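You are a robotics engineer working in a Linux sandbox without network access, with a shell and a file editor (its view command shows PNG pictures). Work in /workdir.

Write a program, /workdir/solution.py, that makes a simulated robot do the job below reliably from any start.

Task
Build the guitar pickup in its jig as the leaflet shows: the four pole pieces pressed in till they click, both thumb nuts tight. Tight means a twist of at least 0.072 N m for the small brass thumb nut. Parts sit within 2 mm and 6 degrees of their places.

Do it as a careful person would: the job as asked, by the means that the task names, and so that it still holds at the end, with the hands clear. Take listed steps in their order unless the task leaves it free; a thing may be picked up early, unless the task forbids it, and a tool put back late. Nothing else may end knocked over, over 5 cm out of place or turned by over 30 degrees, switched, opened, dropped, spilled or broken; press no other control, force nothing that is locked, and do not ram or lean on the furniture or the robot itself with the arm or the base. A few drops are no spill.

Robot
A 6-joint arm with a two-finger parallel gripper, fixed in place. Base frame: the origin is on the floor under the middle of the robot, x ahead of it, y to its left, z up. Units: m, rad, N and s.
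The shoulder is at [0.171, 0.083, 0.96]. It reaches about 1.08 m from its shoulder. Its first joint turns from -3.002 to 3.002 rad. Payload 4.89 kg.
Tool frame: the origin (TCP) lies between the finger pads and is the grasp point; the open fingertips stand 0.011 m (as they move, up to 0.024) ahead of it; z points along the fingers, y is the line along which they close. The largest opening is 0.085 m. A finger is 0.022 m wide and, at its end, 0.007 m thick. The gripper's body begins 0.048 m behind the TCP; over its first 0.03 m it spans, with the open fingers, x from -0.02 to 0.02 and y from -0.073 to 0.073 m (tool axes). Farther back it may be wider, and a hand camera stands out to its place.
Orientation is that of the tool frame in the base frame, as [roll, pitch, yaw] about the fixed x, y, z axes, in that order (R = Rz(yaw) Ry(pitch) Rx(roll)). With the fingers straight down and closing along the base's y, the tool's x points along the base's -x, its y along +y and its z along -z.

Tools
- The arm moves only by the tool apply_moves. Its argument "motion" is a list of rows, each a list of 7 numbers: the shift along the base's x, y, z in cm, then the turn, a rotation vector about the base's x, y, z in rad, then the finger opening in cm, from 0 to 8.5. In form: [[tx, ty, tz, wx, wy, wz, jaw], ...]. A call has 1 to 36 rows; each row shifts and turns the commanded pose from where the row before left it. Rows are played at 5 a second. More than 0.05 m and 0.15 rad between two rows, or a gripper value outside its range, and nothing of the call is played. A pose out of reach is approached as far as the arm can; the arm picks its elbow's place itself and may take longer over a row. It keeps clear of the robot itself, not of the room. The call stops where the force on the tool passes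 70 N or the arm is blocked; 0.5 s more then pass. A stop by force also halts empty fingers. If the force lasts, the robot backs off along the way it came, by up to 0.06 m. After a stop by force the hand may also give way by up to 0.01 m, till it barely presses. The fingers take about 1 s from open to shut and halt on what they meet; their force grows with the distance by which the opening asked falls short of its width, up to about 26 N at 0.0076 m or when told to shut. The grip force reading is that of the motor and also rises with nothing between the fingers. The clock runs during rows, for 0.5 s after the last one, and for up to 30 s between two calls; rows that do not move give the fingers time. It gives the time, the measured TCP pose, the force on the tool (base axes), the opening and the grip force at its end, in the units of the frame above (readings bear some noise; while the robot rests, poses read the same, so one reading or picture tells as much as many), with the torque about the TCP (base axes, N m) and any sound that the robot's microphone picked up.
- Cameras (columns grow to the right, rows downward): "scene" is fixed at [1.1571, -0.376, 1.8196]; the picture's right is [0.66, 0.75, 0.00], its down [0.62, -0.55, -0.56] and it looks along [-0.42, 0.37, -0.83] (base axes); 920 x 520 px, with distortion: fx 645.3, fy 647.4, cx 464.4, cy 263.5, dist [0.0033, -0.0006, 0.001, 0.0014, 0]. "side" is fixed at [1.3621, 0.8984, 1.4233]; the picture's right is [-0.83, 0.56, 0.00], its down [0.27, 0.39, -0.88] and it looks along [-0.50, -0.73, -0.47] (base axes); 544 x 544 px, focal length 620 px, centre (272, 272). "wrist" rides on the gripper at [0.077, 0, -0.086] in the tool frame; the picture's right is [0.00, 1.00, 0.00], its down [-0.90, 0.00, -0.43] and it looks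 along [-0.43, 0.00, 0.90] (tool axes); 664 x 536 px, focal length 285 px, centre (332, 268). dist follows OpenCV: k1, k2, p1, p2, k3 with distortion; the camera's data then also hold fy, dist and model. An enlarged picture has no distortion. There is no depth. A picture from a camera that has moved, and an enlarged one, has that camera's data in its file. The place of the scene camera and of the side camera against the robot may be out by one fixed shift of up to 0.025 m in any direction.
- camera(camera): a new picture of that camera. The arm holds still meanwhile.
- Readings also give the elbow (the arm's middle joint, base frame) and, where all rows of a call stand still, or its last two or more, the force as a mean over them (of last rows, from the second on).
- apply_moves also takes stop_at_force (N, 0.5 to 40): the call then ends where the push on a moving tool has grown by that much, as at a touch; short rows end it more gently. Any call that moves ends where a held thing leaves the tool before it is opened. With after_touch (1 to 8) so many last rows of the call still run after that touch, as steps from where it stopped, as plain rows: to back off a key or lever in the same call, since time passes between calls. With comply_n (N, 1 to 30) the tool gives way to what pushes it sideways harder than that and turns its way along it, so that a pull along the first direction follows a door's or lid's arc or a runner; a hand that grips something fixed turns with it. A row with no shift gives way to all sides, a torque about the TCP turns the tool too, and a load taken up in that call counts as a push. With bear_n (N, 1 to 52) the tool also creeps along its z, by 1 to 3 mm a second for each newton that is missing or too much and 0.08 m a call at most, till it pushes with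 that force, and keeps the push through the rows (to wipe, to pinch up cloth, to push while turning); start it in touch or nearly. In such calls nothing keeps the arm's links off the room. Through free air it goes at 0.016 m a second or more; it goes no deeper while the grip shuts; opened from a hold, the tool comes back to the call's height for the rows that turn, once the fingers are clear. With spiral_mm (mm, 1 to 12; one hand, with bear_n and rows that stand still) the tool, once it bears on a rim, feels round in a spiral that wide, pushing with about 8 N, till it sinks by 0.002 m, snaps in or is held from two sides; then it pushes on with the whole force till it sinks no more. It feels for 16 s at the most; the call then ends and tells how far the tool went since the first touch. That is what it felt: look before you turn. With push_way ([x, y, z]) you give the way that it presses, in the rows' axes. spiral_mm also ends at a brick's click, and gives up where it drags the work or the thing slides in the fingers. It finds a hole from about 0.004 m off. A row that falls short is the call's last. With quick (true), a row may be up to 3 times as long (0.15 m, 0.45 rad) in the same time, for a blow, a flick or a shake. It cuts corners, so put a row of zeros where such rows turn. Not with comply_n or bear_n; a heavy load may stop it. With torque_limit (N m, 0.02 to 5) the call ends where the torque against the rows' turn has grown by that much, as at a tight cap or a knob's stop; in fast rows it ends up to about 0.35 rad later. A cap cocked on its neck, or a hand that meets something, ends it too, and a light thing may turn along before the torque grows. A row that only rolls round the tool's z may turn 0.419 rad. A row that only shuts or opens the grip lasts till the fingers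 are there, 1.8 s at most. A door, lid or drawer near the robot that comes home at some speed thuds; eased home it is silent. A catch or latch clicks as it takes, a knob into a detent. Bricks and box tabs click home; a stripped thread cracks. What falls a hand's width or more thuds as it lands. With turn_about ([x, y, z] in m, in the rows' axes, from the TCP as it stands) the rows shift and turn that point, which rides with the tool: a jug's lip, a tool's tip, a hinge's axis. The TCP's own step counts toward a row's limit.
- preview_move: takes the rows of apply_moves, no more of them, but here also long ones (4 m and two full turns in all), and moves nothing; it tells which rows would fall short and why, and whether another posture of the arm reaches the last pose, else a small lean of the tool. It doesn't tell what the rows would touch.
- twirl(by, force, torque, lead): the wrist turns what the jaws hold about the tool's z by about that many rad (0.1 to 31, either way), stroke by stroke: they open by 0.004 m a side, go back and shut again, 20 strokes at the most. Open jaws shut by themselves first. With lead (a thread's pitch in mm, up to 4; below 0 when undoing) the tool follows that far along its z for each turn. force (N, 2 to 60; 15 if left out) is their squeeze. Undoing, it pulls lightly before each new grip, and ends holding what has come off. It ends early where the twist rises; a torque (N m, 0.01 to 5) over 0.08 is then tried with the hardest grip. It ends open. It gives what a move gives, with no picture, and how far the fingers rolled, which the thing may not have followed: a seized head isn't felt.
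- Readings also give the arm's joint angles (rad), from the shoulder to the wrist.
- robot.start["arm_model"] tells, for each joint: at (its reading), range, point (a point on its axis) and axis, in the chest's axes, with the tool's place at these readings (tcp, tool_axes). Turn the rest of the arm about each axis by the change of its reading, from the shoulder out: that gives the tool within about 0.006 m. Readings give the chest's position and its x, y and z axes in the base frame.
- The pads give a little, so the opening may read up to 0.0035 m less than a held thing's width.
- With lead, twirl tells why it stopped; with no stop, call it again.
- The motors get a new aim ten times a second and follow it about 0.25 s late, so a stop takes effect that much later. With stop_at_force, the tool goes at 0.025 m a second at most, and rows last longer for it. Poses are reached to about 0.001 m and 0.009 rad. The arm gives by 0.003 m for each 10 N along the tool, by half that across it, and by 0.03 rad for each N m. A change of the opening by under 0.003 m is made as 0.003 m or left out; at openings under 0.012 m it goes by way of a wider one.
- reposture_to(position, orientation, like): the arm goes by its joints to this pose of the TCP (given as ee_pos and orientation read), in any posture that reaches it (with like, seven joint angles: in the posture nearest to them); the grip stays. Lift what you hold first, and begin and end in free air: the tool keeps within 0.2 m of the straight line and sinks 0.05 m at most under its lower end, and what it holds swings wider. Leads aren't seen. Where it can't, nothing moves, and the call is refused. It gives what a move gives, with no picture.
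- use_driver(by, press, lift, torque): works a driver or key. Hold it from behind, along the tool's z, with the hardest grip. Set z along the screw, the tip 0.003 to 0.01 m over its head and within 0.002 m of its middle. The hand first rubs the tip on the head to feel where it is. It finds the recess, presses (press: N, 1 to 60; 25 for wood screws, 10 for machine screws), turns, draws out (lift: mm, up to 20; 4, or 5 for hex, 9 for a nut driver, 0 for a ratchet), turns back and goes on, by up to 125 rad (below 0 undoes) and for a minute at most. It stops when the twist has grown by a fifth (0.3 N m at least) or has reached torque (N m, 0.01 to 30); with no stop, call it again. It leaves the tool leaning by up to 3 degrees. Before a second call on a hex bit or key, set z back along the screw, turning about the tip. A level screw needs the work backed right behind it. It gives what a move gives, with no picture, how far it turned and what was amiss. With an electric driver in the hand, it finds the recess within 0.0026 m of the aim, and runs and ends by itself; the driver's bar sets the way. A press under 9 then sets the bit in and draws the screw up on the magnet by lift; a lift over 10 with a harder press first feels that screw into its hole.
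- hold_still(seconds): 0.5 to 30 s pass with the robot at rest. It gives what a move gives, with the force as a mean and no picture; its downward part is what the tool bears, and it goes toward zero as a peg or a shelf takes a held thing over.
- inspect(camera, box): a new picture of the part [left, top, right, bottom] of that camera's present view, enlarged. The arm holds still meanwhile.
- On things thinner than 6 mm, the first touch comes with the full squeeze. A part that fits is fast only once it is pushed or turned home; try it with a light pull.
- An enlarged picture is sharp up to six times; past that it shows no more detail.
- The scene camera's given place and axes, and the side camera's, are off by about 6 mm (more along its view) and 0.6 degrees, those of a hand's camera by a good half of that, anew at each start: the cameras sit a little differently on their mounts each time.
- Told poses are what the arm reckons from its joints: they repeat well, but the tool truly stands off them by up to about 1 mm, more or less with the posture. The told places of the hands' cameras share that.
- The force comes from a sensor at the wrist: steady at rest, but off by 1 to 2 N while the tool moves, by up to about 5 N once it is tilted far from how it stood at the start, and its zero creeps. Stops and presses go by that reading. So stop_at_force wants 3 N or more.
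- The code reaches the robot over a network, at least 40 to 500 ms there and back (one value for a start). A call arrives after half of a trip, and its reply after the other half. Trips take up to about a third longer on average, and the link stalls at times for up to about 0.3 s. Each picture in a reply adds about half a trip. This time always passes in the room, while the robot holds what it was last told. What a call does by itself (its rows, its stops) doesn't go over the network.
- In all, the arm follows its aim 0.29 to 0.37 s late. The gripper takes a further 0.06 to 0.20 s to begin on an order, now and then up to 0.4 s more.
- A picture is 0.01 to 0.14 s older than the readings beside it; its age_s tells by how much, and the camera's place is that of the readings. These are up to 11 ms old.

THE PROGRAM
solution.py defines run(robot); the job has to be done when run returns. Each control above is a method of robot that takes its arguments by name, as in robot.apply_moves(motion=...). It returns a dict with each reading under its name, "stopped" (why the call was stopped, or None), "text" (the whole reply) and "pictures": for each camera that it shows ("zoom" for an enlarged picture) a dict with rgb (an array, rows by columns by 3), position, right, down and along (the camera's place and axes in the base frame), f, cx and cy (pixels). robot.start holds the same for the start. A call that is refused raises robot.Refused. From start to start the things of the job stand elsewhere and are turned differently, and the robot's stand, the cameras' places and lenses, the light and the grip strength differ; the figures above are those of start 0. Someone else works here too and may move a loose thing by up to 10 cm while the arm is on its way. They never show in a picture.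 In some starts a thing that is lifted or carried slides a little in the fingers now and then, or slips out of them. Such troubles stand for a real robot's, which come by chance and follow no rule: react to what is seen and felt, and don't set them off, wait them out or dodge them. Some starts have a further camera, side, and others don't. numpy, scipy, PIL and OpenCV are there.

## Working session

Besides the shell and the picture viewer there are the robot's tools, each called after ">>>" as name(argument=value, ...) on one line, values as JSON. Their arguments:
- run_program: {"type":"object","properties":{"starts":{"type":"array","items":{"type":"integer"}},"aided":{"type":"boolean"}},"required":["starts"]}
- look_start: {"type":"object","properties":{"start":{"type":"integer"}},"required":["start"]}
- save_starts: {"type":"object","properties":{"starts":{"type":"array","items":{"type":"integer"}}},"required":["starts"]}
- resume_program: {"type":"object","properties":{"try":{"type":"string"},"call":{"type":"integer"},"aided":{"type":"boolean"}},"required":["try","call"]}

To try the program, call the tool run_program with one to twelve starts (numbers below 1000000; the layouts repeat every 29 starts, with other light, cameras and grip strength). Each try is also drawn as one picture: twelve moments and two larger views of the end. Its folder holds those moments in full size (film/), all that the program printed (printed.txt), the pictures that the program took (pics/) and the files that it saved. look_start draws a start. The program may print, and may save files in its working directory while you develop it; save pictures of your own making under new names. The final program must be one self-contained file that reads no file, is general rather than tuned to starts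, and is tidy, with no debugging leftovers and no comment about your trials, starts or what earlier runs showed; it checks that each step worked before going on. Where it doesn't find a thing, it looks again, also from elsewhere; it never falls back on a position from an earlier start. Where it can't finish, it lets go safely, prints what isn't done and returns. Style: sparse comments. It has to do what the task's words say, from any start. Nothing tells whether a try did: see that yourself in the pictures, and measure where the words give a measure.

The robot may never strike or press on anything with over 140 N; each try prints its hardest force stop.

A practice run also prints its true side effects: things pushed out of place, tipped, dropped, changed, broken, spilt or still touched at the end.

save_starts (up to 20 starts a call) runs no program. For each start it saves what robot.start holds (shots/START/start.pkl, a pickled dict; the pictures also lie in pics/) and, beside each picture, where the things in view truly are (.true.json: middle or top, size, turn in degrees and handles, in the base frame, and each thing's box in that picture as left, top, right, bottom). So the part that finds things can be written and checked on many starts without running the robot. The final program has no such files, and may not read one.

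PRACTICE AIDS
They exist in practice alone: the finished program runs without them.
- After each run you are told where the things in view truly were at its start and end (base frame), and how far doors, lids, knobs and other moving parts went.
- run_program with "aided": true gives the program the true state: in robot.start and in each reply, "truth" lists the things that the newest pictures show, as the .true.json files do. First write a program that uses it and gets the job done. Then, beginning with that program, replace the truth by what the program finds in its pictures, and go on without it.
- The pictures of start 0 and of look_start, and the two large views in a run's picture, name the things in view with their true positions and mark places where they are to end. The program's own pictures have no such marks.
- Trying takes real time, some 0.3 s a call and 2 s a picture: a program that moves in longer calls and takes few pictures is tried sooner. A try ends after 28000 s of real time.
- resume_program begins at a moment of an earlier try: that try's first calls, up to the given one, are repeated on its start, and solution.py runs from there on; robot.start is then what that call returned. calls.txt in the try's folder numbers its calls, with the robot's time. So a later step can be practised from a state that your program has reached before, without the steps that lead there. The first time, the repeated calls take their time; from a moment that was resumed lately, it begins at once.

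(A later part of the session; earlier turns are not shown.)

```bash
cd /workdir && cat src/h_grasp.py src/i_look.py hooks.py build.py tr.sh x_topple.py x_small.py
```

```text
# ---------------------------------------------------------------- choosing a grip

# A grip on the part at pose; the hand comes along the way, over the last stretch slowly, and may fall short by spare.
Grip = collections.namedtuple('Grip', 'cost tool pose hold shut wide way stretch spare on_bench direct')


def in_fingers(held, hold, most=.13):
    """A part's pose in the tool frame once the pads have centred it and, if it stands nearly so, squared it."""
    frame = held @ hold.frame
    centre = carry(frame, (0, 0, -hold.height / 2))
    square = turn_between(frame[:3, 1], np.array([0, np.sign(frame[1, 1]), 0]))
    if norm(square) < most:
        centre = centre - frame[:3, 0] * centre[0] * frame[0, 0]
        held = turned(held, square, centre)
    return shifted(held, (0, -centre[1], 0))


def placings(held, seat):
    """The two hand poses that put a held part in its place, the handier first."""
    return sorted((seat @ pose(turn=(0, 0, turn)) @ inv(held) for turn in (0, math.pi)),
                  key=lambda T: abs(yaw_and_lean(T)[0] - .3))


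def spins(part, period):
    """The poses of a part that look alike."""
    if part.kind in ROUND and nearest_lie(part.kind, part.pose) != QUARTER:
        return [part.pose @ pose(turn=(0, 0, spin)) for spin in np.arange(0, period - .1, math.pi / 12)]
    return [part.pose]


def hand_attitudes(part, awkward):
    """Ways to hold the hand over a part, from square to it to upright: its pose, the hold, that one's frame, the hand's turn."""
    for T, hold, flip in itertools.product(spins(part, math.pi), HOLDS[part.kind], (0, math.pi)):
        frame = T @ hold.frame @ pose(turn=(0, 0, flip))
        if frame[2, 2] > .6:
            roll, pitch = math.atan2(frame[2, 1], frame[2, 2]), math.asin(frame[2, 0])
            rolls = {round(roll * share / .02) * .02 for share in (0, .25, .5, .75, 1)}
            pitches = {round(pitch * share / .04) * .04 for share in (0, .5, 1)} | ({-.5, -.25, .25, .5} if awkward else set())
            for r, p in itertools.product(rolls, pitches):
                yield T, hold, frame, frame @ pose(turn=(-r, 0, 0)) @ pose(turn=(0, p, 0)) @ DOWN


class Planner:
    def __init__(self, robot):
        self.arm, self.scene = Arm(robot), Scene()

    def brushes(self, T, margin, gap=Arm.OPEN):
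        """Whether the hand or the wrist comes that near to the clutter."""
        clutter = self.scene.clutter
        joints = np.vstack([self.arm.wrist(T)[1], T[:3, 3] - 160 * T[:3, 2]])
        return headroom(T, clutter, gap, gap, margin) < 0 or cdist(joints, clutter).min(initial=999) < 50 + margin

    def crowding(self, T, gap):
        """A cost for coming near the clutter."""
        return sum(cost for _, cost in itertools.takewhile(lambda entry: self.brushes(T, entry[0], gap), ((30, 1), (15, 2), (5, 3), (0, 99))))

    def can_place(self, kind, hold, held, seat, points):
        """The hand pose that puts a held part in its place, if there is room for the hand."""
        if abs((held @ hold.frame)[1, 1]) < .995:
            return None
        slack = .2 if kind in ROUND else SEATS[kind].slack - .8
        for tool in placings(held, seat):
            if (tool[2, 2] < -.93 and self.arm.can_take(shifted(tool, UP * (SEATS[kind].rim + 5)), self.scene.bench)
                    and headroom(tool, points, hold.width, hold.width + 6, .2) > -slack):
                return tool
        return None

    def tipping_grips(self, part, rise_over):
        """Grips with a leaning hand, which can then turn a toppled round part by a right angle."""
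        lie, bench = nearest_lie(part.kind, part.pose), self.scene.bench
        if (part.kind, lie) not in CORNERS or abs(tilt_of(part.pose) - lie) > .05 or lowest(part.shape, part.pose) > bench + 1.5:
            return
        hold = HOLDS[part.kind][1]
        ends = [end_for_end('pole', part.pose)] if part.kind == 'pole' else []
        for T in spins(part, 2 * math.pi) + ends:
            tool = (T @ pose(CORNERS[part.kind, lie], (-lie, 0, 0)) @ hand_pose((0, 0, 0), -QUARTER, (TIPPING_LEAN, 0, 0))
                    @ pose((11, 0, -tip_reach(hold.width))))
            wide = hold.width + 8
            if (all(self.arm.can_take(shifted(tool, rise * UP), bench) for rise in (0, 60))
                    and rise_over(hand_points(tool, hold.width, wide)) < 1 and not self.brushes(tool, 30)):
                cost = .25 * abs(yaw_and_lean(tool)[0])
                yield Grip(cost, tool, T, hold, hold.width, wide, -UP, hold.width + 6, 1.5, lie == QUARTER, False)

    def plain_grips(self, part, seat, without, awkward):
        """Grips from above. Those that also serve to put the part in its place cost less."""
        arm, scene = self.arm, self.scene
        points = scene.obstacles(part.middle, part, *without)
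        at_seat = scene.obstacles(seat[:3, 3], part, *without) if seat is not None else None
        for T, hold, frame, attitude in hand_attitudes(part, awkward):
            count = hold.half_length // 5 * (hold.half_length >= 10) + (1 if awkward else 0)
            for offset in np.arange(-count, count + 1) * (5 if hold.half_length >= 10 else 7):
                centre = carry(frame, (offset, 0, -hold.height / 2))
                tool = shifted(attitude, centre - attitude[:3, 3]) @ pose((0, 0, -tip_reach(hold.width)))
                tool = arm.within_reach(tool, about=centre)
                yaw, lean = yaw_and_lean(tool)
                if norm(lean) > .75 or not arm.can_take(tool, scene.bench):
                    continue
                local = inv(tool) @ frame
                along = np.arange(max(-hold.half_length, offset - 10), min(hold.half_length, offset + 10) + .1)
                brims = [carry(local, np.c_[along, 0 * along + side * hold.width / 2, 0 * along])[:, 2] for side in (1, -1)]
                askew = math.acos(min(abs(local[1, 1]), 1))
                shut = hold.width * math.cos(askew) + hold.height * math.sin(askew)
                wanted = np.max(brims) + hold.depth - tip_reach(shut)
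                for play, margin, risk in ((3.5, 2.5, 0), (2.8, 1.2, .5), (1.7, .6, 1.2)):
                    wide = min(shut + 2 * play, Arm.OPEN)
                    to_bench = (hand_points(tool, shut, wide)[:, 2].min() - scene.bench) / -tool[2, 2]
                    depth = min(wanted, to_bench - .2, headroom(tool, points, shut, wide, margin) - .5)
                    bite = min(np.clip(tip_reach(shut) + depth - brim, 0, hold.height).sum() for brim in brims)
                    bite /= min(21, 2 * hold.half_length + 1)
                    if bite < 1.1:
                        continue
                    final = tool @ pose((0, 0, depth))
                    held = in_fingers(inv(final) @ T, hold)
                    direct = seat is not None and self.can_place(part.kind, hold, held, seat, at_seat) is not None
                    cost = (hold.cost + risk + 3 * (1 - bite / hold.height) + 2 * max(2.2 - bite, 0) + .035 * abs(offset)
                            + 5 * askew + 2 * abs(local[2, 0]) + .25 * abs(yaw - .3) + 2 * max(abs(yaw) - 2.3, 0)
                            + self.crowding(final, wide) + 2.5 * (not direct))
                    stretch = tip_reach(shut) + depth - np.min(brims) + 7 + (hold.width / 2 if part.kind in ROUND else 0)
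                    yield Grip(cost, final, T, hold, shut, wide, final[:3, 2], stretch, bite - 1.2, depth > to_bench - .9, direct)
                    if depth > wanted - .3:
                        break

    def best_grip(self, part, seat, without=()):
        grips = list(self.tipping_grips(part, self.scene.roof(self.scene.bench, part, *without)))
        for awkward in (False, True):
            if min((grip.cost for grip in grips), default=99) > (7 if awkward else 2.5):
                grips += self.plain_grips(part, seat, without, awkward)
        return min((grip for grip in grips if grip.cost < 99), key=lambda grip: grip.cost, default=None)

    def grip_or_hindrance(self, part, seat):
        """The best grip on a part, and the loose thing, if any, that had better be put aside first."""
        places = [part.middle] + ([] if seat is None else [seat[:3, 3]])
        others = [thing for thing in self.scene.things if thing.loose and thing is not part and not thing.racked
                  and cdist([thing.middle], places).min() < thing.shape.radius + part.shape.radius + 15]
        others = sorted((thing for thing in others if not thing.lies_under(part)), key=lambda thing: cdist(thing.cloud, places).min())
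        for thing in filter(part.lies_under, others):
            return None, thing
        grip = self.best_grip(part, seat)
        if others and (grip is None or grip.cost > 7 or seat is not None and part.fallen and not grip.direct):
            for without in [[thing] for thing in others] + [others]:
                freed = self.best_grip(part, seat, without)
                if freed and (grip is None or freed.cost < grip.cost - 2):
                    return grip, without[0]
        return grip, None


# ---------------------------------------------------------------- getting about and looking

class Looker(Planner):
    SURVEY = 1195.

    def __init__(self, robot):
        super().__init__(robot)
        self.part = self.hold = self.held = self.jig = self.lost_at = None
        self.phantoms, self.searches = [], 0

    def route(self, start, end):
        """The poses to pass, raised to where the hand and its load clear what lies between them, and their nearness to clutter."""
        arm, scene = self.arm, self.scene
        rise_over = scene.roof(scene.bench + (18 if self.part else 38), self.part)
        outline = hand_points(np.eye(4), min(arm.gap, arm.jaw), max(arm.gap, arm.jaw))
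        if self.part:
            outline = np.vstack([outline, carry(self.held, self.part.shape.cloud)])

        def passed(stops):
            for A, B in zip(stops, stops[1:]):
                change = difference(B, A)
                yield from (between(A, B, share) for share in np.linspace(0, 1, 2 + int(norm(change[:2]) / 8 + norm(change[3:]) * 12)))

        ways = [[start, end]]
        if self.jig:
            hub = [hand_pose((*self.jig.pose[:2, 3] - (55, 20), T[2, 3]), np.clip(yaw_and_lean(T)[0], -2.3, 2.3)) for T in (start, end)]
            ways.append([start, *hub, end])
        tried = []
        for stops in ways:
            level = max(T[2, 3] + rise_over(carry(T, outline)) for T in passed(stops)) + 8
            stops = [arm.within_reach(shifted(T, UP * max(level - T[2, 3], 0))) for T in stops]
            nearness = [self.crowding(T, arm.jaw) for T in passed(stops)]
            tried.append((max(nearness), stops))
            if max(nearness) <= max(nearness[0], nearness[-1], 1):
                break
        return min(tried, key=lambda entry: entry[0])[1]

    def travel(self, target, jaw=None):
        """Goes up, across and down; past clutter it turns over the jig first."""
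        arm = self.arm
        before, arm.jaw = arm.jaw, arm.jaw if jaw is None else float(jaw)
        first, *stops = self.route(arm.aim, target)
        if norm(first[:3, 3] - arm.aim[:3, 3]) > 1:
            jaw, arm.jaw = arm.jaw, before
            arm.go(first, step=15)
        for stop in stops:
            arm.go(stop, jaw=jaw, step=45 if not self.part else 12 if self.part.kind in ROUND else 20)
        if norm(stops[-1][:3, 3] - target[:3, 3]) > 1:
            arm.go(target, step=15)

    def close_views(self, point, width, yaw, rise=80.):
        """Two pictures from close by, with the camera along the yaw where there is room."""
        arm, rise_over, options = self.arm, self.scene.roof(self.scene.bench), []
        for turn, back in itertools.product(wrap(yaw, math.pi / 6) + np.arange(-4, 5) * math.pi / 6, (0, 30, 60)):
            poses = [arm.within_reach(hand_pose(point + rise * UP, turn) @ pose((back, side, 0))) for side in (26, -26)]
            cost = (abs(wrap(turn - yaw, math.pi)) + .1 * abs(turn - .3) + back / 100 + 9 * (abs(turn) > 2.3)
                    + sum(3 * norm(yaw_and_lean(T)[1]) + 2 * self.crowding(T, Arm.OPEN) for T in poses))
            options.append((cost, poses))
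        A, B = sorted(min(options, key=lambda option: option[0])[1], key=lambda T: norm(T[:3, 3] - arm.aim[:3, 3]))
        lift = UP * max(0, *(rise_over(hand_points(between(A, B, k / 4), Arm.OPEN, Arm.OPEN)) + 8 for k in range(5)))
        self.travel(arm.within_reach(shifted(A, lift)), Arm.OPEN)
        if arm.gap < Arm.OPEN - 1:
            arm.set_jaw(Arm.OPEN)
        first = arm.look(point, width)
        arm.go(arm.within_reach(shifted(B, lift)))
        return [first, arm.look(point, width)]

    def high_views(self, stations, width):
        """Pictures from high above; a station is where the hand stands and what it looks at."""
        arm, views = self.arm, []
        for (x, y), point in stations:
            if arm.aim[2, 3] < self.SURVEY - 50:
                self.travel(hand_pose((*self.jig.pose[:2, 3] - (110, 20), self.SURVEY - 120)))
                arm.go(arm.within_reach(shifted(arm.aim, 120 * UP)))
            arm.go(arm.within_reach(hand_pose((x, y, self.SURVEY))), jaw=Arm.OPEN)
            views.append(arm.look(point, width))
        return views

    def tiles(self, shift=(0, 0)):
        x, y, _ = self.jig.pose[:3, 3] + (*shift, 0)
        return self.high_views([((min(x - back, 760), y + side), (x - 35, y + side * .9, self.scene.bench))
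                                for back, side in ((110, 190), (190, 60), (100, -70), (180, -200))], 440)

    def work_area(self):
        return self.jig.pose[:2, 3] + (-250, -370), self.jig.pose[:2, 3] + (190, 330)

    def gauge(self, views):
        """Sets the camera's mount and the bench's height from the marks that the views share; returns these."""
        pairs = landmarks(views)
        self.arm.mount = calibrate(pairs)
        for view in views:
            view.remount(self.arm.mount)
        marks, misses = triangulate(pairs, self.arm.mount)
        marks = marks[abs(misses) < .4]
        self.scene.bench = commonest_height(marks, 1.5)
        return marks

    def find_jig(self):
        scene, views = self.scene, []
        self.arm.go(hand_pose((*self.arm.tool[:2, 3], self.SURVEY)))
        for ahead, width in ((0, 640), (-70, 520), (50, 520)):
            views += self.high_views([((x + ahead, y), (790 + ahead, y, self.SURVEY - 335)) for x, y in
                                      zip(itertools.cycle((690, 730)), np.linspace(-240, 400, 6) + ahead)], width)
            self.gauge(views)
            scene.search(Plan(views[-6:], scene.bench, (580, -330), (1060, 370)), ['jig'])
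            if scene.things:
                self.jig = scene.things.pop()
                return views
        raise GiveUp('the jig was not found')

    def survey(self):
        arm, scene = self.arm, self.scene
        views = self.find_jig()
        tiles, close = self.tiles(), []
        middle = self.jig.pose[:3, 3] - (55, 0, 0)
< truncated lines 264-283 >
...ch(self):
        """Pictures can't tell how far along the fingers the camera sits; two like touches of the bench do."""
        arm, scene = self.arm, self.scene
        touches = []
        for spot in scene.free_spots(0, 22, self.jig.pose[:3, 3] - (55, 0, 0)):
            if len(touches) < 5 and all(norm(spot[:2, 3] - touch[:2]) > 15 for touch in touches):
                tips = hand_pose(spot[:3, 3] + tip_reach(0) * UP, .8)
                self.travel(arm.within_reach(shifted(tips, 55 * UP)), 0)
                arm.set_jaw(0)
                met = arm.feel(shifted(tips, -25 * UP), step=4)
                touches.append(arm.tool[:3, 3] - tips[2, 3] * UP)
                alike = [touch[2] for touch in touches if abs(touch[2] - touches[-1][2]) < 1.2]
                if met and len(alike) > 1:
                    scene.raise_by(np.mean(alike))
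                    arm.mount = shifted(arm.mount, -np.mean(alike) * UP)
                    return
        raise GiveUp('the bench was not felt')

    def take_stock(self, views):
        """Forgets the loose parts that the views don't bear out, and adds the things that they show."""
        scene = self.scene
        plan = Plan(views, scene.bench, *self.work_area())
        for part in [thing for thing in scene.things if thing.loose and thing.kind != 'pole']:
            found = match_near(part.kind, part.pose, views, scene.bench, scene.solids(part))
            if views_of(part.shape, part.pose, views) and not convincing(part.kind, found, part.fallen):
                scene.things.remove(part)
        scene.search(plan, [kind for kind in Scene.COUNTS if kind != 'pole'])
        if scene.plan is None:
            scene.note_bare(plan)

    def forget(self, part):
        self.scene.things.remove(part)
        self.lost_at = part.middle

    def search_again(self, kind, seat):
        """Looks for a lost part around where it was last, then over the whole bench, each time from other places."""
        scene = self.scene
        self.searches += 1
        if self.searches > len(SHIFTS) + 1:
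            raise GiveUp(f'the {NAMES[kind]} was not found')
        if self.lost_at is None:
            views, area = self.tiles(SHIFTS[self.searches % len(SHIFTS)]), self.work_area()
            self.take_stock(views)
        else:
            point, self.lost_at = np.r_[self.lost_at[:2], scene.bench + 10], None
            views = [view for yaw in (.3, .3 + QUARTER) for view in self.close_views(point, 330, yaw, 130)]
            area = point[:2] - 115, point[:2] + 115
        if scene.missing(kind):
            candidates = scene.seek(kind, views, *area) + [match_near(kind, seat, views, scene.bench, scene.solids())]
            for found in sorted(candidates, key=lambda found: -self.merit(kind, found))[:3]:
                if scene.missing(kind) and self.merit(kind, found) > .45 and not scene.known(kind, found.pose):
                    scene.things.append(Thing(kind, found.pose, fallen=True))
                    if self.locate(scene.things[-1], True):
                        self.searches, self.lost_at = 0, None
                        return
                    self.phantoms.append(self.lost_at)
                    self.lost_at = None

    def merit(self, kind, found):
        """How likely a match is the real thing; less so where one has proved false."""
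        middle = carry(found.pose, SHAPES[kind].middle)
        return found.score + found.colour / 2 - .2 * sum(norm(middle - phantom) < 8 for phantom in self.phantoms)

    def locate(self, part, any_way_up=False):
        """Measures a loose part from close by, and forgets it if it isn't there."""
        scene, kind, middle = self.scene, part.kind, part.middle
        yaw = QUARTER if part.racked else .3 if kind in ROUND else yaw_of(part.pose)
        views = self.close_views(middle, 2.2 * part.shape.radius + 45, yaw, 62 if kind == 'pole' else 80)
        if part.racked:
            found = fit(part.shape, part.pose, views, FINE, UPRIGHT, scene.solids(part))
            there = found.score > .3
        else:
            found = match_near(kind, part.pose, views, scene.bench, scene.solids(part))
            if any_way_up or not convincing(kind, found):
                reach = part.shape.radius + 15
                others = scene.seek(kind, views, middle[:2] - reach, middle[:2] + reach, part)
                found = max([found] + others, key=lambda found: self.merit(kind, found))
            there = convincing(kind, found, part.fallen) and not scene.known(kind, found.pose, part)
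        if there:
            part.pose = found.pose
        else:
            self.forget(part)
        return there


SHIFTS = ((0, 0), (-40, 60), (50, -60), (-50, -110), (40, 110))


# ==== development hooks
import pickle, time, traceback
np.set_printoptions(precision=2, suppress=True, linewidth=200)
_L = dict(views=[], events=[], job=None, depth=0, f=None, calls=0)
def _say(*a):
    j = _L['job']; t = j.arm.reply['t'] if j else 0
    _L['f'].write('%6.1f v%-3d %s%s\n' % (t, len(_L['views']), ' ' * _L['depth'], ' '.join(str(x) for x in a))); _L['f'].flush()
def _p(T):
    return '(%.1f %.1f %.1f y%.2f t%.2f)' % (*T[:3, 3], yaw_of(T), tilt_of(T))
def _fmt(x):
    if isinstance(x, Thing): return x.kind + _p(x.pose)
    if isinstance(x, Grip): return 'Grip(c%.1f %s yaw%.2f lean%.2f shut%.1f wide%.1f spare%.1f bench%d)' % (x.cost, x.tool[:3, 3], yaw_and_lean(x.tool)[0], norm(yaw_and_lean(x.tool)[1]), x.shut, x.wide, x.spare, x.on_bench)
    if isinstance(x, np.ndarray) and x.shape == (4, 4): return _p(x)
    if isinstance(x, float): return '%.2f' % x
    if isinstance(x, (list, np.ndarray)): return '[%d]' % len(x)
    return str(x)
def _trace(cls, name, after=None):
    f = getattr(cls, name)
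    def g(self, *a, **k):
        if not after: _say('>', name, *map(_fmt, a))
        _L['depth'] += 1
        try: r = f(self, *a, **k)
        finally: _L['depth'] -= 1
        if after: _say(name, after(self, r, *a))
        return r
    setattr(cls, name, g)
_look = Arm.look
def _look2(self, point, width):
    v = _look(self, point, width); v.n = len(_L['views'])
    _L['views'].append(dict(rgb=cv2.imencode('.jpg', v.rgb, [cv2.IMWRITE_JPEG_QUALITY, 97, cv2.IMWRITE_JPEG_SAMPLING_FACTOR, cv2.IMWRITE_JPEG_SAMPLING_FACTOR_444])[1], f=v.f, cx=v.centre[0] + .5, cy=v.centre[1] + .5, tool=v.tool, gap=v.gap, mount=self.mount,
                            things=[(t.kind, t.pose, t.loose) for t in _L['job'].scene.things], bench=_L['job'].scene.bench, truth=_L.get('truth'), held=_L['job'].part and (_L['job'].part.kind, _L['job'].held)))
    return v
Arm.look = _look2
_read = Arm.read
def _read2(self, reply):
    _read(self, reply); _L['calls'] += 1
    x = [l for l in reply.get('text', '').splitlines() if l.startswith('heard') or 'out of reach' in l]
    s = reply.get('stopped')
    if x or s and 'as much as was asked' not in s: _say('!!', x, s, 'gap %.1f' % self.gap, self.tool[:3, 3])
Arm.read = _read2
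_fit = fit
def fit(shape, T, views, *a, **k):
    m = _fit(shape, T, views, *a, **k)
    import sys
    who = sys._getframe(1).f_code.co_name
    if who == '<genexpr>': who = sys._getframe(3).f_code.co_name
    if who in ('pick', 'check_held', 'confirm', 'follow_base', 'stud_seat', 'locate'):
        kind = [n for n, s in SHAPES.items() if s is shape][0]
        _L['events'].append((who, kind, [v.n for v in views], T, m.pose, m.score))
        _say('  fit', who, kind, _p(m.pose), 'd', difference(m.pose, T) * (1, 1, 1, 100, 100, 100), 's', m.scores)
    return m
_match_near = match_near
def match_near(kind, guess, views, *a):
    m = _match_near(kind, guess, views, *a)
    import sys
    who = sys._getframe(1).f_code.co_name
    if who in ('locate', 'search_again'):
        _L['events'].append((who, kind, [v.n for v in views], guess, m.pose, m.score))
        _say('  near', kind, _p(m.pose), 's%.2f c%.2f' % (m.score, m.colour))
    return m
_seek = Scene.seek
def _seek2(self, kind, views, *a):
    t = time.process_time(); R = _seek(self, kind, views, *a)
    _L['events'].append(('seek', kind, [v.n for v in views], R[0].pose, R[0].pose, R[0].score))
    _say('  seek', kind, '%ds' % (time.process_time() - t), ' | '.join('%s s%.2f c%.2f' % (_p(m.pose), m.score, m.colour) for m in R[:3]))
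    return R
Scene.seek = _seek2
for _n in ('survey', 'search_again', 'take', 'pick', 'set_down', 'install', 'lower_onto', 'let_go', 'confirm', 'recover', 'screw_down', 'withdraw', 'take_stock', 'press_home'):
    _trace(Job, _n)
_trace(Job, 'locate', lambda s, r, p, *a: '%d %s' % (r, _fmt(p)) + _truth(p))
_trace(Job, 'touch_bench', lambda s, r: (round(s.scene.bench, 2), difference(s.arm.mount, MOUNT) * (1, 1, 1, 1e3, 1e3, 1e3), len(s.scene.clutter)))
_KN = {'base': 'studded', 'coil': 'copper', 'fibre': 'fibre', 'cover': 'cream', 'ring': 'ring', 'pole': 'steel pole', 'nut': 'nut'}
def _truth(p):
    T = [t for t in _L.get('truth') or [] if _KN[p.kind] in t['name']]
    if not T: return ''
    t = min(T, key=lambda t: norm(np.array(t['centre']) * 1000 - p.middle))
    return ' TRUE %s t%d:%d' % (np.round(np.array(t['centre']) * 1000 - p.middle, 1), t['tilt'], math.degrees(tilt_of(p.pose)))
_trace(Job, 'check_held', lambda s, r: '%s %s gap %.1f' % (s.held[:3, 3], rotvec(inv(DOWN) @ s.held), s.arm.gap) + _truth(s.part))
_trace(Arm, 'feel', lambda s, r, T, *a: '%d short %.2f at %s F %s %s' % (r, s.tool[2, 3] - T[2, 3], s.tool[:3, 3], s.force, a))
_trace(Arm, 'settle', lambda s, r, T, P, w: (carry(s.tool, P) - carry(T, P))[:, :2].ravel())
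_trace(Arm, 'twirl', lambda s, r, *a: (r, s.tool[:3, 3], [l for l in s.reply['text'].splitlines() if l.split(':')[0] in ('fingers rolled', 'strokes', 'moment')]))
_init = Job.__init__
def _init2(self, robot):
    _init(self, robot); _L['job'] = self
Job.__init__ = _init2
_print = print
def print(*a):
    _say('####', *a); _print(round(_L['job'].arm.reply['t']), *a)
_run = run
class _Spy:
    def __init__(s, r): s.r = r; s.start = r.start; s.Refused = r.Refused
    def __getattr__(s, n):
        def f(**k):
            o = getattr(s.r, n)(**k)
            if n == 'inspect': _L['truth'] = o.get('truth')
            return o
        return f
def run(robot):
    robot = _Spy(robot)
    _L.update(views=[], events=[], job=None, depth=0, f=open('trace.txt', 'w'))
    t0 = time.process_time()
    try: _run(robot)
    except Exception:
        print(traceback.format_exc()[-900:])
    j = _L['job']
    _print('cpu', round(time.process_time() - t0), 'views', len(_L['views']), 'calls', _L['calls'])
    pickle.dump(dict(views=_L['views'], events=_L['events'], clutter=j.scene.clutter, things=[(t.kind, t.pose, t.loose) for t in j.scene.things]), open('log.pkl', 'wb'))
import glob,sys
s=''.join(open(f).read() for f in sorted(glob.glob('/workdir/src/*.py')))
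for f in sys.argv[1:]: s+=open('/workdir/'+f).read()
compile(s,'solution.py','exec'); open('/workdir/solution.py','w').write(s)
#!/bin/bash
# tr.sh RUN FROM TO : compact trace between sim times
awk -v a=${2:-0} -v b=${3:-99999} '$1>=a && $1<=b' runs/*$1*/trace.txt | sed -e 's/  */ /g' -e 's/; the commanded pose is now the measured one//' | cut -c1-${4:-170}

def _run(robot):
    job = Job(robot); arm, scene = job.arm, job.scene
    job.survey(); spots = []
    rng = np.random.default_rng(int(robot.start['pictures']['wrist']['rgb'].sum()))
    J = job.jig.pose[:3, 3]
    def drop(part, at, h, turn=(0, 0, 0), yaw=None):
        T = hand_pose(at, yaw_and_lean(arm.aim)[0] if yaw is None else yaw) @ pose(turn=turn)
        T = shifted(T, np.r_[at[:2] - carry(T @ job.held, part.shape.middle)[:2], 0])
        T = shifted(T, UP * (scene.bench + h - (T[2, 3] - job.overhang(T))))
        if h > 10: job.travel(T)
        else: job.travel(shifted(T, 20 * UP)); arm.feel(T)
        arm.set_jaw(arm.gap + 12); arm.play(arm.still(4)); job.part = None; scene.things.remove(part)
        arm.go(arm.within_reach(arm.aim @ pose((0, 0, -30))))
        scene.bumps = np.vstack([scene.bumps, carry(pose(at), circle(30) @ np.eye(2, 3))])
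    small = True
    if small:
        job.persist('base', 0)
        todo = [('pole', s) for s in (.95, .78, .55, .3)]
    else:
        todo = [('base', 1.3), ('cover', 1.1), ('coil', 1.2), ('nut', 0), ('pole', .5)]
    for kind, q in todo:
        try:
            part = job.next_part(kind); src = part.middle; job.take(part)
            if kind == 'pole': drop(part, src + (J + (0, rng.uniform(-20, 20), 0) - src) * q, 26, (rng.uniform(-.2, .2), rng.uniform(.15, .3), 0), rng.uniform(-1.5, 1.5))
            elif kind == 'nut': drop(part, J + (-20 + 70 * q, -110 + 100 * q, 0), 14, (0, .6 + .3 * q, 0), 1.5)
            else:
                for spot in [x for o in ((-100, -200, 0), (0, -150, 0), (60, 0, 0), (0, 120, 0)) for x in scene.free_spots(part.shape.hi[0] - 10, 20, J + o, part)]:
                    yaw = wrap(yaw_of(spot), math.pi)
                    ok = [sg for sg in (1, -1) for T in [hand_pose(spot[:3, 3], yaw) @ pose(turn=(sg * q, 0, 0))] if abs(yaw) < .1 and arm.spare_reach(shifted(T, 80 * UP)) > 30 and (T[:3, 3] - 242 * T[:3, 2])[1] < J[1] + 100]
                    if ok: break
                drop(part, spot[:3, 3], 1.5, (ok[0] * q, 0, 0), yaw)
        except Exception as e:
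            print(kind, e); job.part = None
    job.travel(arm.within_reach(hand_pose(J + (-55, 0, 150))), 85)
    middle = J - (55, 0, 0); print('ring', len(_L['views']))
    for yaw, height in ((0, 150), (-1.5, 130), (1.5, 130)):
        arm.go(arm.within_reach(hand_pose(middle + (20, 0, height), yaw)))
        arm.look(middle - 10 * np.array([math.cos(yaw), math.sin(yaw), 0]), 330)
    job.tiles()
    r = robot.inspect(camera='scene', box=[0, 0, 920, 520])
    for c in r['truth']:
        if any(w in c['name'] for w in ('pole piece', 'nut', 'studded', 'cream', 'copper')) and c['tilt'] > 25:
            print(c['name'][-10:], len(_L['views']), c['centre'], c['yaw'], c['tilt'], c['size'])
            job.close_views(np.array(c['centre']) * 1000, 70 if 'pole' in c['name'] or 'nut' in c['name'] else 180, .3)

import pickle
def run(robot):
    arm = Arm(robot); log = []; rng = np.random.default_rng(1)
    T0 = hand_pose((850, 40, 1010), math.pi / 2)
    arm.go(hand_pose((*arm.tool[:2, 3], 1195)), hand_pose((740, 0, 1150)), shifted(T0, 30 * UP)); arm.go(T0, step=10)
    T0 = arm.aim
    def to(tag, *ds):
        rows = []
        for d in ds: rows += arm.rows(turned(shifted(T0, d[:3]), d[3:]), 49)
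        arm.play(rows)
        log.append((tag, difference(arm.aim, T0), difference(arm.tool, T0), arm.reply['joint angles']))
    Z = np.zeros(6)
    for _ in range(90): to('small', np.r_[rng.uniform(-1.5, 1.5, 3), 0, 0, 0])
    for r in (3, 8, 30):
        for _ in range(16):
            d = np.r_[unit(rng.normal(size=3)) * r, unit(rng.normal(size=3)) * r / 300]
            to('back%d' % r, d, d, Z)
    for _ in range(50): to('rot', np.r_[0, 0, 0, rng.uniform(-.014, .014, 3)])
    pickle.dump(log, open('log.pkl', 'wb'))
```

```bash
cd /workdir && sed -n 108,145p src/i_look.py; ls runs | tail -8; cat tmp/ed.py show.py
```

```text
            if scene.things:
                self.jig = scene.things.pop()
                return views
        raise GiveUp('the jig was not found')

    def survey(self):
        arm, scene = self.arm, self.scene
        views = self.find_jig()
        tiles, close = self.tiles(), []
        middle = self.jig.pose[:3, 3] - (55, 0, 0)
        arm.go(hand_pose((min(middle[0], 740), middle[1], self.SURVEY - 35)))
        for yaw, height in ((0, 150), (-1.5, 130), (1.5, 130)):
            arm.go(arm.within_reach(hand_pose(middle + (20, 0, height), yaw)))
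            close.append(arm.look(middle - 10 * np.array([math.cos(yaw), math.sin(yaw), 0]), 330))
        marks = self.gauge(views + tiles + close)
        self.take_stock(tiles)
        for shift in SHIFTS:
            if scene.missing('jig') or scene.missing('rack'):
                self.take_stock(self.tiles(shift))
        if scene.missing('jig') or scene.missing('rack'):
            raise GiveUp('the jig and the rack were not found')
        self.jig, rack = scene.all('jig')[0], scene.all('rack')[0]
        scene.things += [Thing('pole', rack.pose @ pose((x, 0, POLE_IN_RACK)), racked=True) for x in RACK_X]
        scene.note_clutter(marks)
        self.touch_bench()
        for view in tiles + close:
            view.remount(arm.mount)
        scene.first_views, scene.first_points = tiles + close, scene.points(*(t for t in scene.things if not t.loose))

    def touch_bench(self):
        """Pictures can't tell how far along the fingers the camera sits; two like touches of the bench do."""
        arm, scene = self.arm, self.scene
        touches = []
        for spot in scene.free_spots(0, 22, self.jig.pose[:3, 3] - (55, 0, 0)):
            if len(touches) < 5 and all(norm(spot[:2, 3] - touch[:2]) > 15 for touch in touches):
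                tips = hand_pose(spot[:3, 3] + tip_reach(0) * UP, .8)
                self.travel(arm.within_reach(shifted(tips, 55 * UP)), 0)
                arm.set_jaw(0)
023_start43
023_start47
024_start100
024_start103
024_start104
024_start126
024_start93
024_start96
def sub(path, a, b):
    s=open('/workdir/'+path).read(); assert s.count(a)==1,(path,a,s.count(a)); open('/workdir/'+path,'w').write(s.replace(a,b))
import sys; from lib import *
def load(run):
    return pickle.load(open(glob.glob(f'/workdir/runs/*{run}*/log.pkl')[-1] if not run[0]=='0' else glob.glob(f'/workdir/runs/{run}*/log.pkl')[0],'rb'))
def view(D,n):
    d=D['views'][n]; return unpack(d,d['mount'])
def picture(D,n,plain=False):
    v=view(D,n); ev=[e for e in D['events'] if n in e[2] and e[4] is not None]
    im=draw(v,[] if plain else [(SHAPES[e[1]],e[4]) for e in ev[-6:]][::-1])
    cv2.putText(im,f'{n} '+' '.join(f'{e[0]}:{e[1]}' for e in ev[-2:]),(8,24),0,.8,(255,255,255),2); return im
if __name__=='__main__':
    D=load(sys.argv[1]); ns=sys.argv[2:]
    ims=[picture(D,int(n.rstrip('p')),n.endswith('p')) for n in ns]; k=len(ims)
    sheet(ims,min(k,4) if k not in (5,6) else 3,'tmp/a.png',1 if k<3 else .7 if k<7 else .6)
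```

```bash
cd /workdir && ls -d runs/*103* && grep -n "did not go in" runs/*103*/trace.txt | tail -3
```

```text
runs/024_start103
164: 439.4 v76  #### Trying again: the pole piece did not go in
```

```bash
cd /workdir && ./tr.sh 024_start103 290 520 200
```

```text
 301.4 v53 near pole (799.7 83.0 860.2 y-1.81 t0.00) s0.54 c0.19
 301.4 v53 seek pole 2s (799.9 83.0 864.1 y0.42 t0.00) s0.81 c0.30 | (818.6 63.7 865.5 y-2.77 t0.99) s0.27 c0.62 | (780.2 114.6 863.2 y0.14 t1.57) s0.16 c0.50
 301.4 v53 locate 1 pole(799.9 83.0 864.1 y0.42 t0.00) TRUE [ 0.1 -0. -0.1] t0:0
 309.9 v55 fit follow_base base (910.0 64.4 868.3 y1.57 t0.00) d [-0.05 -0.19 -0. 0. -0. 0.02] s [0.69 0.69]
 309.9 v55 > take pole(799.9 83.0 864.1 y0.42 t0.00) (910.0 56.9 869.3 y1.57 t0.00)
 314.6 v57 near pole (799.2 82.9 864.5 y-2.15 t0.00) s0.78 c0.30
 314.6 v57 locate 1 pole(799.2 82.9 864.5 y-2.15 t0.00) TRUE [ 0.8 0.1 -0.5] t0:0
 314.6 v57 > pick pole(799.2 82.9 864.5 y-2.15 t0.00) Grip(c0.0 [799.24 82.86 905.52] yaw0.20 lean0.00 shut6.0 wide13.0 spare7.8 bench0)
 318.2 v58 fit pick pole (799.4 82.8 864.5 y0.20 t0.00) d [ 0.16 -0.05 -0. -0.01 -0. -0. ] s [0.81]
 321.3 v58 feel 0 short -0.42 at [800.1 83.1 905.1] F [-0.7 0.2 0.1] ()
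 324.4 v59 fit check_held pole (798.9 82.9 878.9 y0.20 t0.00) d [ 0.27 0.2 -0. -0.01 -0. 0. ] s [0.75]
 324.4 v59 check_held [ 0.44 0.14 40.35] [-0. 0. 0.] gap 6.1 TRUE [0.1 0.1 0.1] t0:0
 324.4 v59 > lower_onto (910.0 56.9 869.3 y1.57 t0.00)
 329.6 v60 fit check_held pole (909.9 57.3 881.5 y1.58 t0.00) d [-0.08 -0.01 -0. 0. 0. 0. ] s [0.73]
 329.6 v60 check_held [ 0.45 0.22 40.36] [-0. 0. 0.] gap 6.1 TRUE [ 0.1 0.7 -0.5] t0:0
 336.7 v60 settle [0.21 0.01 0.2 0.01]
 338.3 v60 feel 1 short 3.21 at [910.6 57.4 911.3] F [ 0.5 -0.4 0.4] (4,)
 338.3 v60 > press_home (910.0 56.9 869.3 y1.57 t0.00)
 340.5 v60 !! ['heard: snap'] stopped in row 7: the force on the tool changed by as much as was asked; the commanded pose now lies on the row's line, as far along as the tool got gap 6.1 [910.5 57.6 9
 340.5 v60 feel 1 short 10.60 at [910.5 57.6 909.9] F [ 0.2 -0.1 0. ] (15, 1.5)
 340.5 v60 > let_go
 348.2 v62 fit follow_base base (910.2 64.7 868.3 y1.57 t0.00) d [ 0.19 0.24 -0. 0. 0. -0.1 ] s [0.72 0.72]
 348.2 v62 > install pole 7.50 False
 348.2 v62 > take pole(799.7 119.1 864.7 y1.57 t0.00) (910.2 72.2 869.3 y1.57 t0.00)
 351.3 v64 fit locate pole (799.8 118.9 864.7 y1.57 t0.00) d [ 0.07 -0.21 -0. 0. 0. -0. ] s [0.78 0.81]
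 351.3 v64 locate 1 pole(799.8 118.9 864.7 y1.57 t0.00) TRUE [ 0.2 0.1 -0.7] t0:0
 351.3 v64 > pick pole(799.8 118.9 864.7 y1.57 t0.00) Grip(c0.0 [799.82 118.86 905.68] yaw0.26 lean0.00 shut6.0 wide13.0 spare7.8 bench0)
 355.8 v65 fit pick pole (799.9 118.9 864.7 y-2.88 t0.00) d [ 0.1 0.08 -0. -0. 0. -0. ] s [0.86]
 359.0 v65 feel 0 short 0.42 at [799.8 119.1 906.1] F [0.4 0.2 0.2] ()
 362.0 v66 fit check_held pole (800.0 119.1 878.6 y-2.88 t0.00) d [ 0.03 0.05 -0. -0.01 -0. -0. ] s [0.51]
 362.0 v66 check_held [ 0.08 0.04 41.39] [-0.01 -0. -3.14] gap 5.5 TRUE [-0. -0.1 -0.6] t1:0
 362.0 v66 > lower_onto (910.2 72.2 869.3 y1.57 t0.00)
 367.2 v67 fit check_held pole (909.0 72.6 881.3 y-1.57 t0.00) d [-0.06 0.06 -0. -0. -0. 0. ] s [0.56]
 367.2 v67 check_held [ 0.02 0.1 41.4 ] [-0.01 -0. -3.14] gap 5.5 TRUE [-0. 0.4 -0.3] t1:0
 375.7 v67 settle [-0.21 0.3 -0.21 0.3 ]
 377.2 v67 feel 1 short 4.24 at [910.2 72.1 913.4] F [0. 0. 0.6] (4,)
 378.5 v68 fit check_held pole (909.6 71.5 878.6 y-1.57 t0.00) d [-0.01 -0.8 -0.01 0. -0. -0. ] s [0.51]
 378.5 v68 check_held [ 0.82 0.11 41.4 ] [-0.01 -0. -3.14] gap 5.5 TRUE [ 0.4 1.5 -1.6] t0:0
 382.7 v68 settle [ 0.08 -0.21 0.08 -0.21]
 384.2 v68 feel 1 short 4.40 at [910.4 72.7 913.6] F [ 0.3 -0.1 0.2] (4,)
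 385.5 v69 fit check_held pole (909.7 72.2 878.9 y-1.57 t0.00) d [-0.03 -0.03 -0. -0. -0. 0. ] s [0.57]
 385.5 v69 check_held [ 0.85 0.14 41.4 ] [-0.01 -0. -3.14] gap 5.5 TRUE [ 0.2 0.9 -1.9] t0:0
 389.7 v69 settle [-0.25 -0.14 -0.25 -0.14]
 391.4 v69 feel 1 short 4.36 at [910.4 73.1 913.5] F [ 0.1 -0.2 0.7] (4,)
 392.6 v70 fit check_held pole (909.8 72.4 878.4 y-1.57 t0.00) d [-0.06 -0.12 -0. -0. -0.02 -0. ] s [0.68]
 392.6 v70 check_held [ 0.97 0.2 41.4 ] [-0.01 -0. -3.14] gap 5.5 TRUE [ 0.2 0.6 -1.4] t0:0
 405.3 v70 settle [ 0.36 -0.16 0.38 -0.16]
 406.8 v70 feel 1 short 4.35 at [910.8 72.1 913.5] F [ 0.1 -0.5 1. ] (4,)
 408.0 v71 fit check_held pole (910.2 71.4 878.6 y-1.57 t0.00) d [-0.03 0.02 -0. -0. -0.01 -0. ] s [0.71]
 408.0 v71 check_held [ 0.94 0.23 41.4 ] [-0.01 -0. -3.14] gap 5.5 TRUE [ 0.8 0.6 -1.6] t0:0
 410.8 v71 settle [-0.16 0.25 -0.17 0.25]
 412.4 v71 feel 1 short 4.32 at [909.8 73.1 913.5] F [ 0.5 -0.3 0.6] (4,)
 413.6 v72 fit check_held pole (909.0 72.4 878.5 y-1.57 t0.01) d [-0.01 -0.13 -0. -0. -0.02 -0. ] s [0.71]
 413.6 v72 check_held [ 1.07 0.25 41.4 ] [-0.01 -0. -3.14] gap 5.5 TRUE [ 0.9 0.7 -1.5] t0:0
 416.4 v72 settle [ 0.01 -0.26 0.03 -0.26]
 418.1 v72 feel 1 short 4.41 at [911. 72.8 913.6] F [ 0.1 -0.6 0.7] (4,)
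 419.3 v73 fit check_held pole (910.5 71.9 878.2 y-1.57 t0.00) d [-0.01 -0.12 -0. -0. -0.01 -0. ] s [0.71]
 419.3 v73 check_held [ 1.19 0.25 41.4 ] [-0.01 -0. -3.14] gap 5.5 TRUE [ 0.5 1.1 -1.2] t0:0
 422.1 v73 settle [-0.17 0.15 -0.16 0.15]
 423.4 v73 feel 1 short 7.20 at [910.6 74.4 916.3] F [ 0.5 -0.1 0.5] (4,)
 424.6 v74 fit check_held pole (909.8 73.5 878.6 y-1.57 t0.01) d [-0. -0.03 0. -0. -0.01 -0. ] s [0.73]
 424.6 v74 check_held [ 1.23 0.26 41.4 ] [-0.01 -0. -3.14] gap 5.5 TRUE [ 0.2 1.5 -1.6] t1:0
 427.4 v74 settle [0. 0.08 0.01 0.08]
 428.9 v74 feel 1 short 4.47 at [910.3 72.1 913.6] F [0.5 0.1 0.2] (4,)
 430.1 v75 fit check_held pole (909.8 71.3 878.8 y-1.57 t0.00) d [-0. -0. 0. -0. -0.01 -0. ] s [0.64]
 430.1 v75 check_held [ 1.23 0.26 41.4 ] [-0.01 -0. -3.14] gap 5.5 TRUE [ 0.2 0.8 -1.8] t0:0
 432.9 v75 settle [-0.25 -0.14 -0.26 -0.14]
 434.5 v75 feel 1 short 4.21 at [909.4 72.8 913.4] F [0.3 0.3 1. ] (4,)
 435.7 v76 fit check_held pole (908.6 72.0 878.4 y-1.57 t0.01) d [ 0. 0.12 0. -0. -0.01 -0. ] s [0.68]
 435.7 v76 check_held [ 1.11 0.26 41.4 ] [-0.01 -0. -3.14] gap 5.5 TRUE [ 0.3 1. -1.4] t1:0
 437.1 v76 settle [0.23 0. 0.22 0. ]
 438.4 v76 feel 1 short 6.91 at [911.8 72.7 916.1] F [ 0.2 -0.3 0.5] (4,)
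 439.4 v76 #### Trying again: the pole piece did not go in
 439.4 v76 > recover
 441.0 v77 fit check_held pole (911.3 72.2 892.7 y-1.57 t0.01) d [-0. -0.11 -0. -0. -0.01 -0. ] s [0.67]
 441.0 v77 check_held [ 1.22 0.26 41.4 ] [-0.01 -0. -3.14] gap 5.5 TRUE [ 0.7 0.9 -1.7] t0:0
 441.0 v77 > set_down
 452.4 v77 feel 1 short 7.68 at [ 934.4 -154.6 903.3] F [ 0.3 -0.4 0.6] ()
 452.4 v77 > let_go
 455.4 v77 > install pole 7.50 True
 462.2 v79 fit follow_base base (909.5 64.8 868.3 y1.57 t0.00) d [-0.7 0.14 -0. -0. -0. -0.05] s [0.71 0.67]
 462.2 v79 > take pole(799.7 11.1 864.7 y1.57 t0.00) (909.5 72.3 869.3 y1.57 t0.00)
 465.5 v81 fit locate pole (799.9 10.7 864.7 y1.57 t0.00) d [ 0.17 -0.39 0. -0. -0. -0. ] s [0.74 0.82]
 465.5 v81 locate 1 pole(799.9 10.7 864.7 y1.57 t0.00) TRUE [ 0.1 0.3 -0.7] t0:0
 465.5 v81 > pick pole(799.9 10.7 864.7 y1.57 t0.00) Grip(c0.0 [799.93 10.68 905.68] yaw0.26 lean0.00 shut6.0 wide13.0 spare7.8 bench0)
 470.1 v82 fit pick pole (799.4 11.0 864.7 y-2.88 t0.00) d [-0.47 0.29 -0. -0. -0. 0. ] s [0.78]
 473.2 v82 feel 0 short -0.18 at [799.7 11. 905.5] F [ 0.1 -0.1 -0.2] ()
 476.2 v83 fit check_held pole (799.4 11.0 879.4 y-2.88 t0.00) d [0.27 0.03 0. 0. 0. 0. ] s [0.44]
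 476.2 v83 check_held [ 0.06 -0.04 40.79] [ 0. -0. 3.14] gap 5.5 TRUE [ 0.6 0.1 -0.4] t1:0
 476.2 v83 > lower_onto (909.5 72.3 869.3 y1.57 t0.00)
 482.1 v84 fit check_held pole (909.5 73.1 881.2 y-1.57 t0.00) d [-0.06 0.37 0. -0. -0.01 0. ] s [0.48]
 482.1 v84 check_held [-0.31 0.02 40.79] [0. 0. 3.14] gap 5.5 TRUE [ 0.5 -0.1 -0.2] t0:0
 487.7 v84 settle [0.03 0. 0.03 0. ]
 489.4 v84 feel 1 short 3.35 at [909.7 72.1 911.9] F [0.3 0. 0.6] (4,)
 489.4 v84 > press_home (909.5 72.3 869.3 y1.57 t0.00)
 491.7 v84 !! ['heard: snap'] stopped in row 8: the force on the tool changed by as much as was asked; the commanded pose now lies on the row's line, as far along as the tool got gap 5.5 [909.9 72.3 9
 491.7 v84 feel 1 short 10.70 at [909.9 72.3 910.6] F [ 0.7 -0.1 1.7] (15, 1.5)
 491.7 v84 > let_go
 498.8 v86 fit follow_base base (909.5 65.1 868.3 y1.57 t0.00) d [-0.03 0.26 -0. 0. 0. -0.04] s [0.73 0.75]
 498.8 v86 > install pole 22.50 False
 498.8 v86 > take pole(933.5 -154.1 860.2 y3.14 t0.00) (909.5 87.6 869.3 y1.57 t0.00)
 503.7 v88 near pole (934.3 -154.5 860.2 y-1.02 t0.00) s0.83 c0.51
 503.7 v88 locate 1 pole(934.3 -154.5 860.2 y-1.02 t0.00) TRUE [-0.3 -0.5 -0.2] t0:0
 503.7 v88 > pick pole(934.3 -154.5 860.2 y-1.02 t0.00) Grip(c0.0 [ 934.35 -154.54 901.18] yaw0.29 lean0.00 shut6.0 wide13.0 spare7.8 bench0)
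 507.4 v89 fit pick pole (934.3 -154.6 860.2 y0.29 t0.00) d [-0.09 -0.01 -0. -0. 0. -0. ] s [0.81]
 510.6 v89 feel 0 short -0.48 at [ 934.2 -155.3 900.7] F [-0.2 -0.5 0.4] ()
 513.7 v90 fit check_held pole (934.7 -155.2 874.1 y0.29 t0.00) d [ 0.17 0.16 -0. -0.01 0. 0. ] s [0.83]
 513.7 v90 check_held [-0.4 0.1 40.5] [-0. 0. 0.] gap 6.1 TRUE [ 0.3 0.2 -0.1] t0:0
 513.7 v90 > lower_onto (909.5 87.6 869.3 y1.57 t0.00)
```

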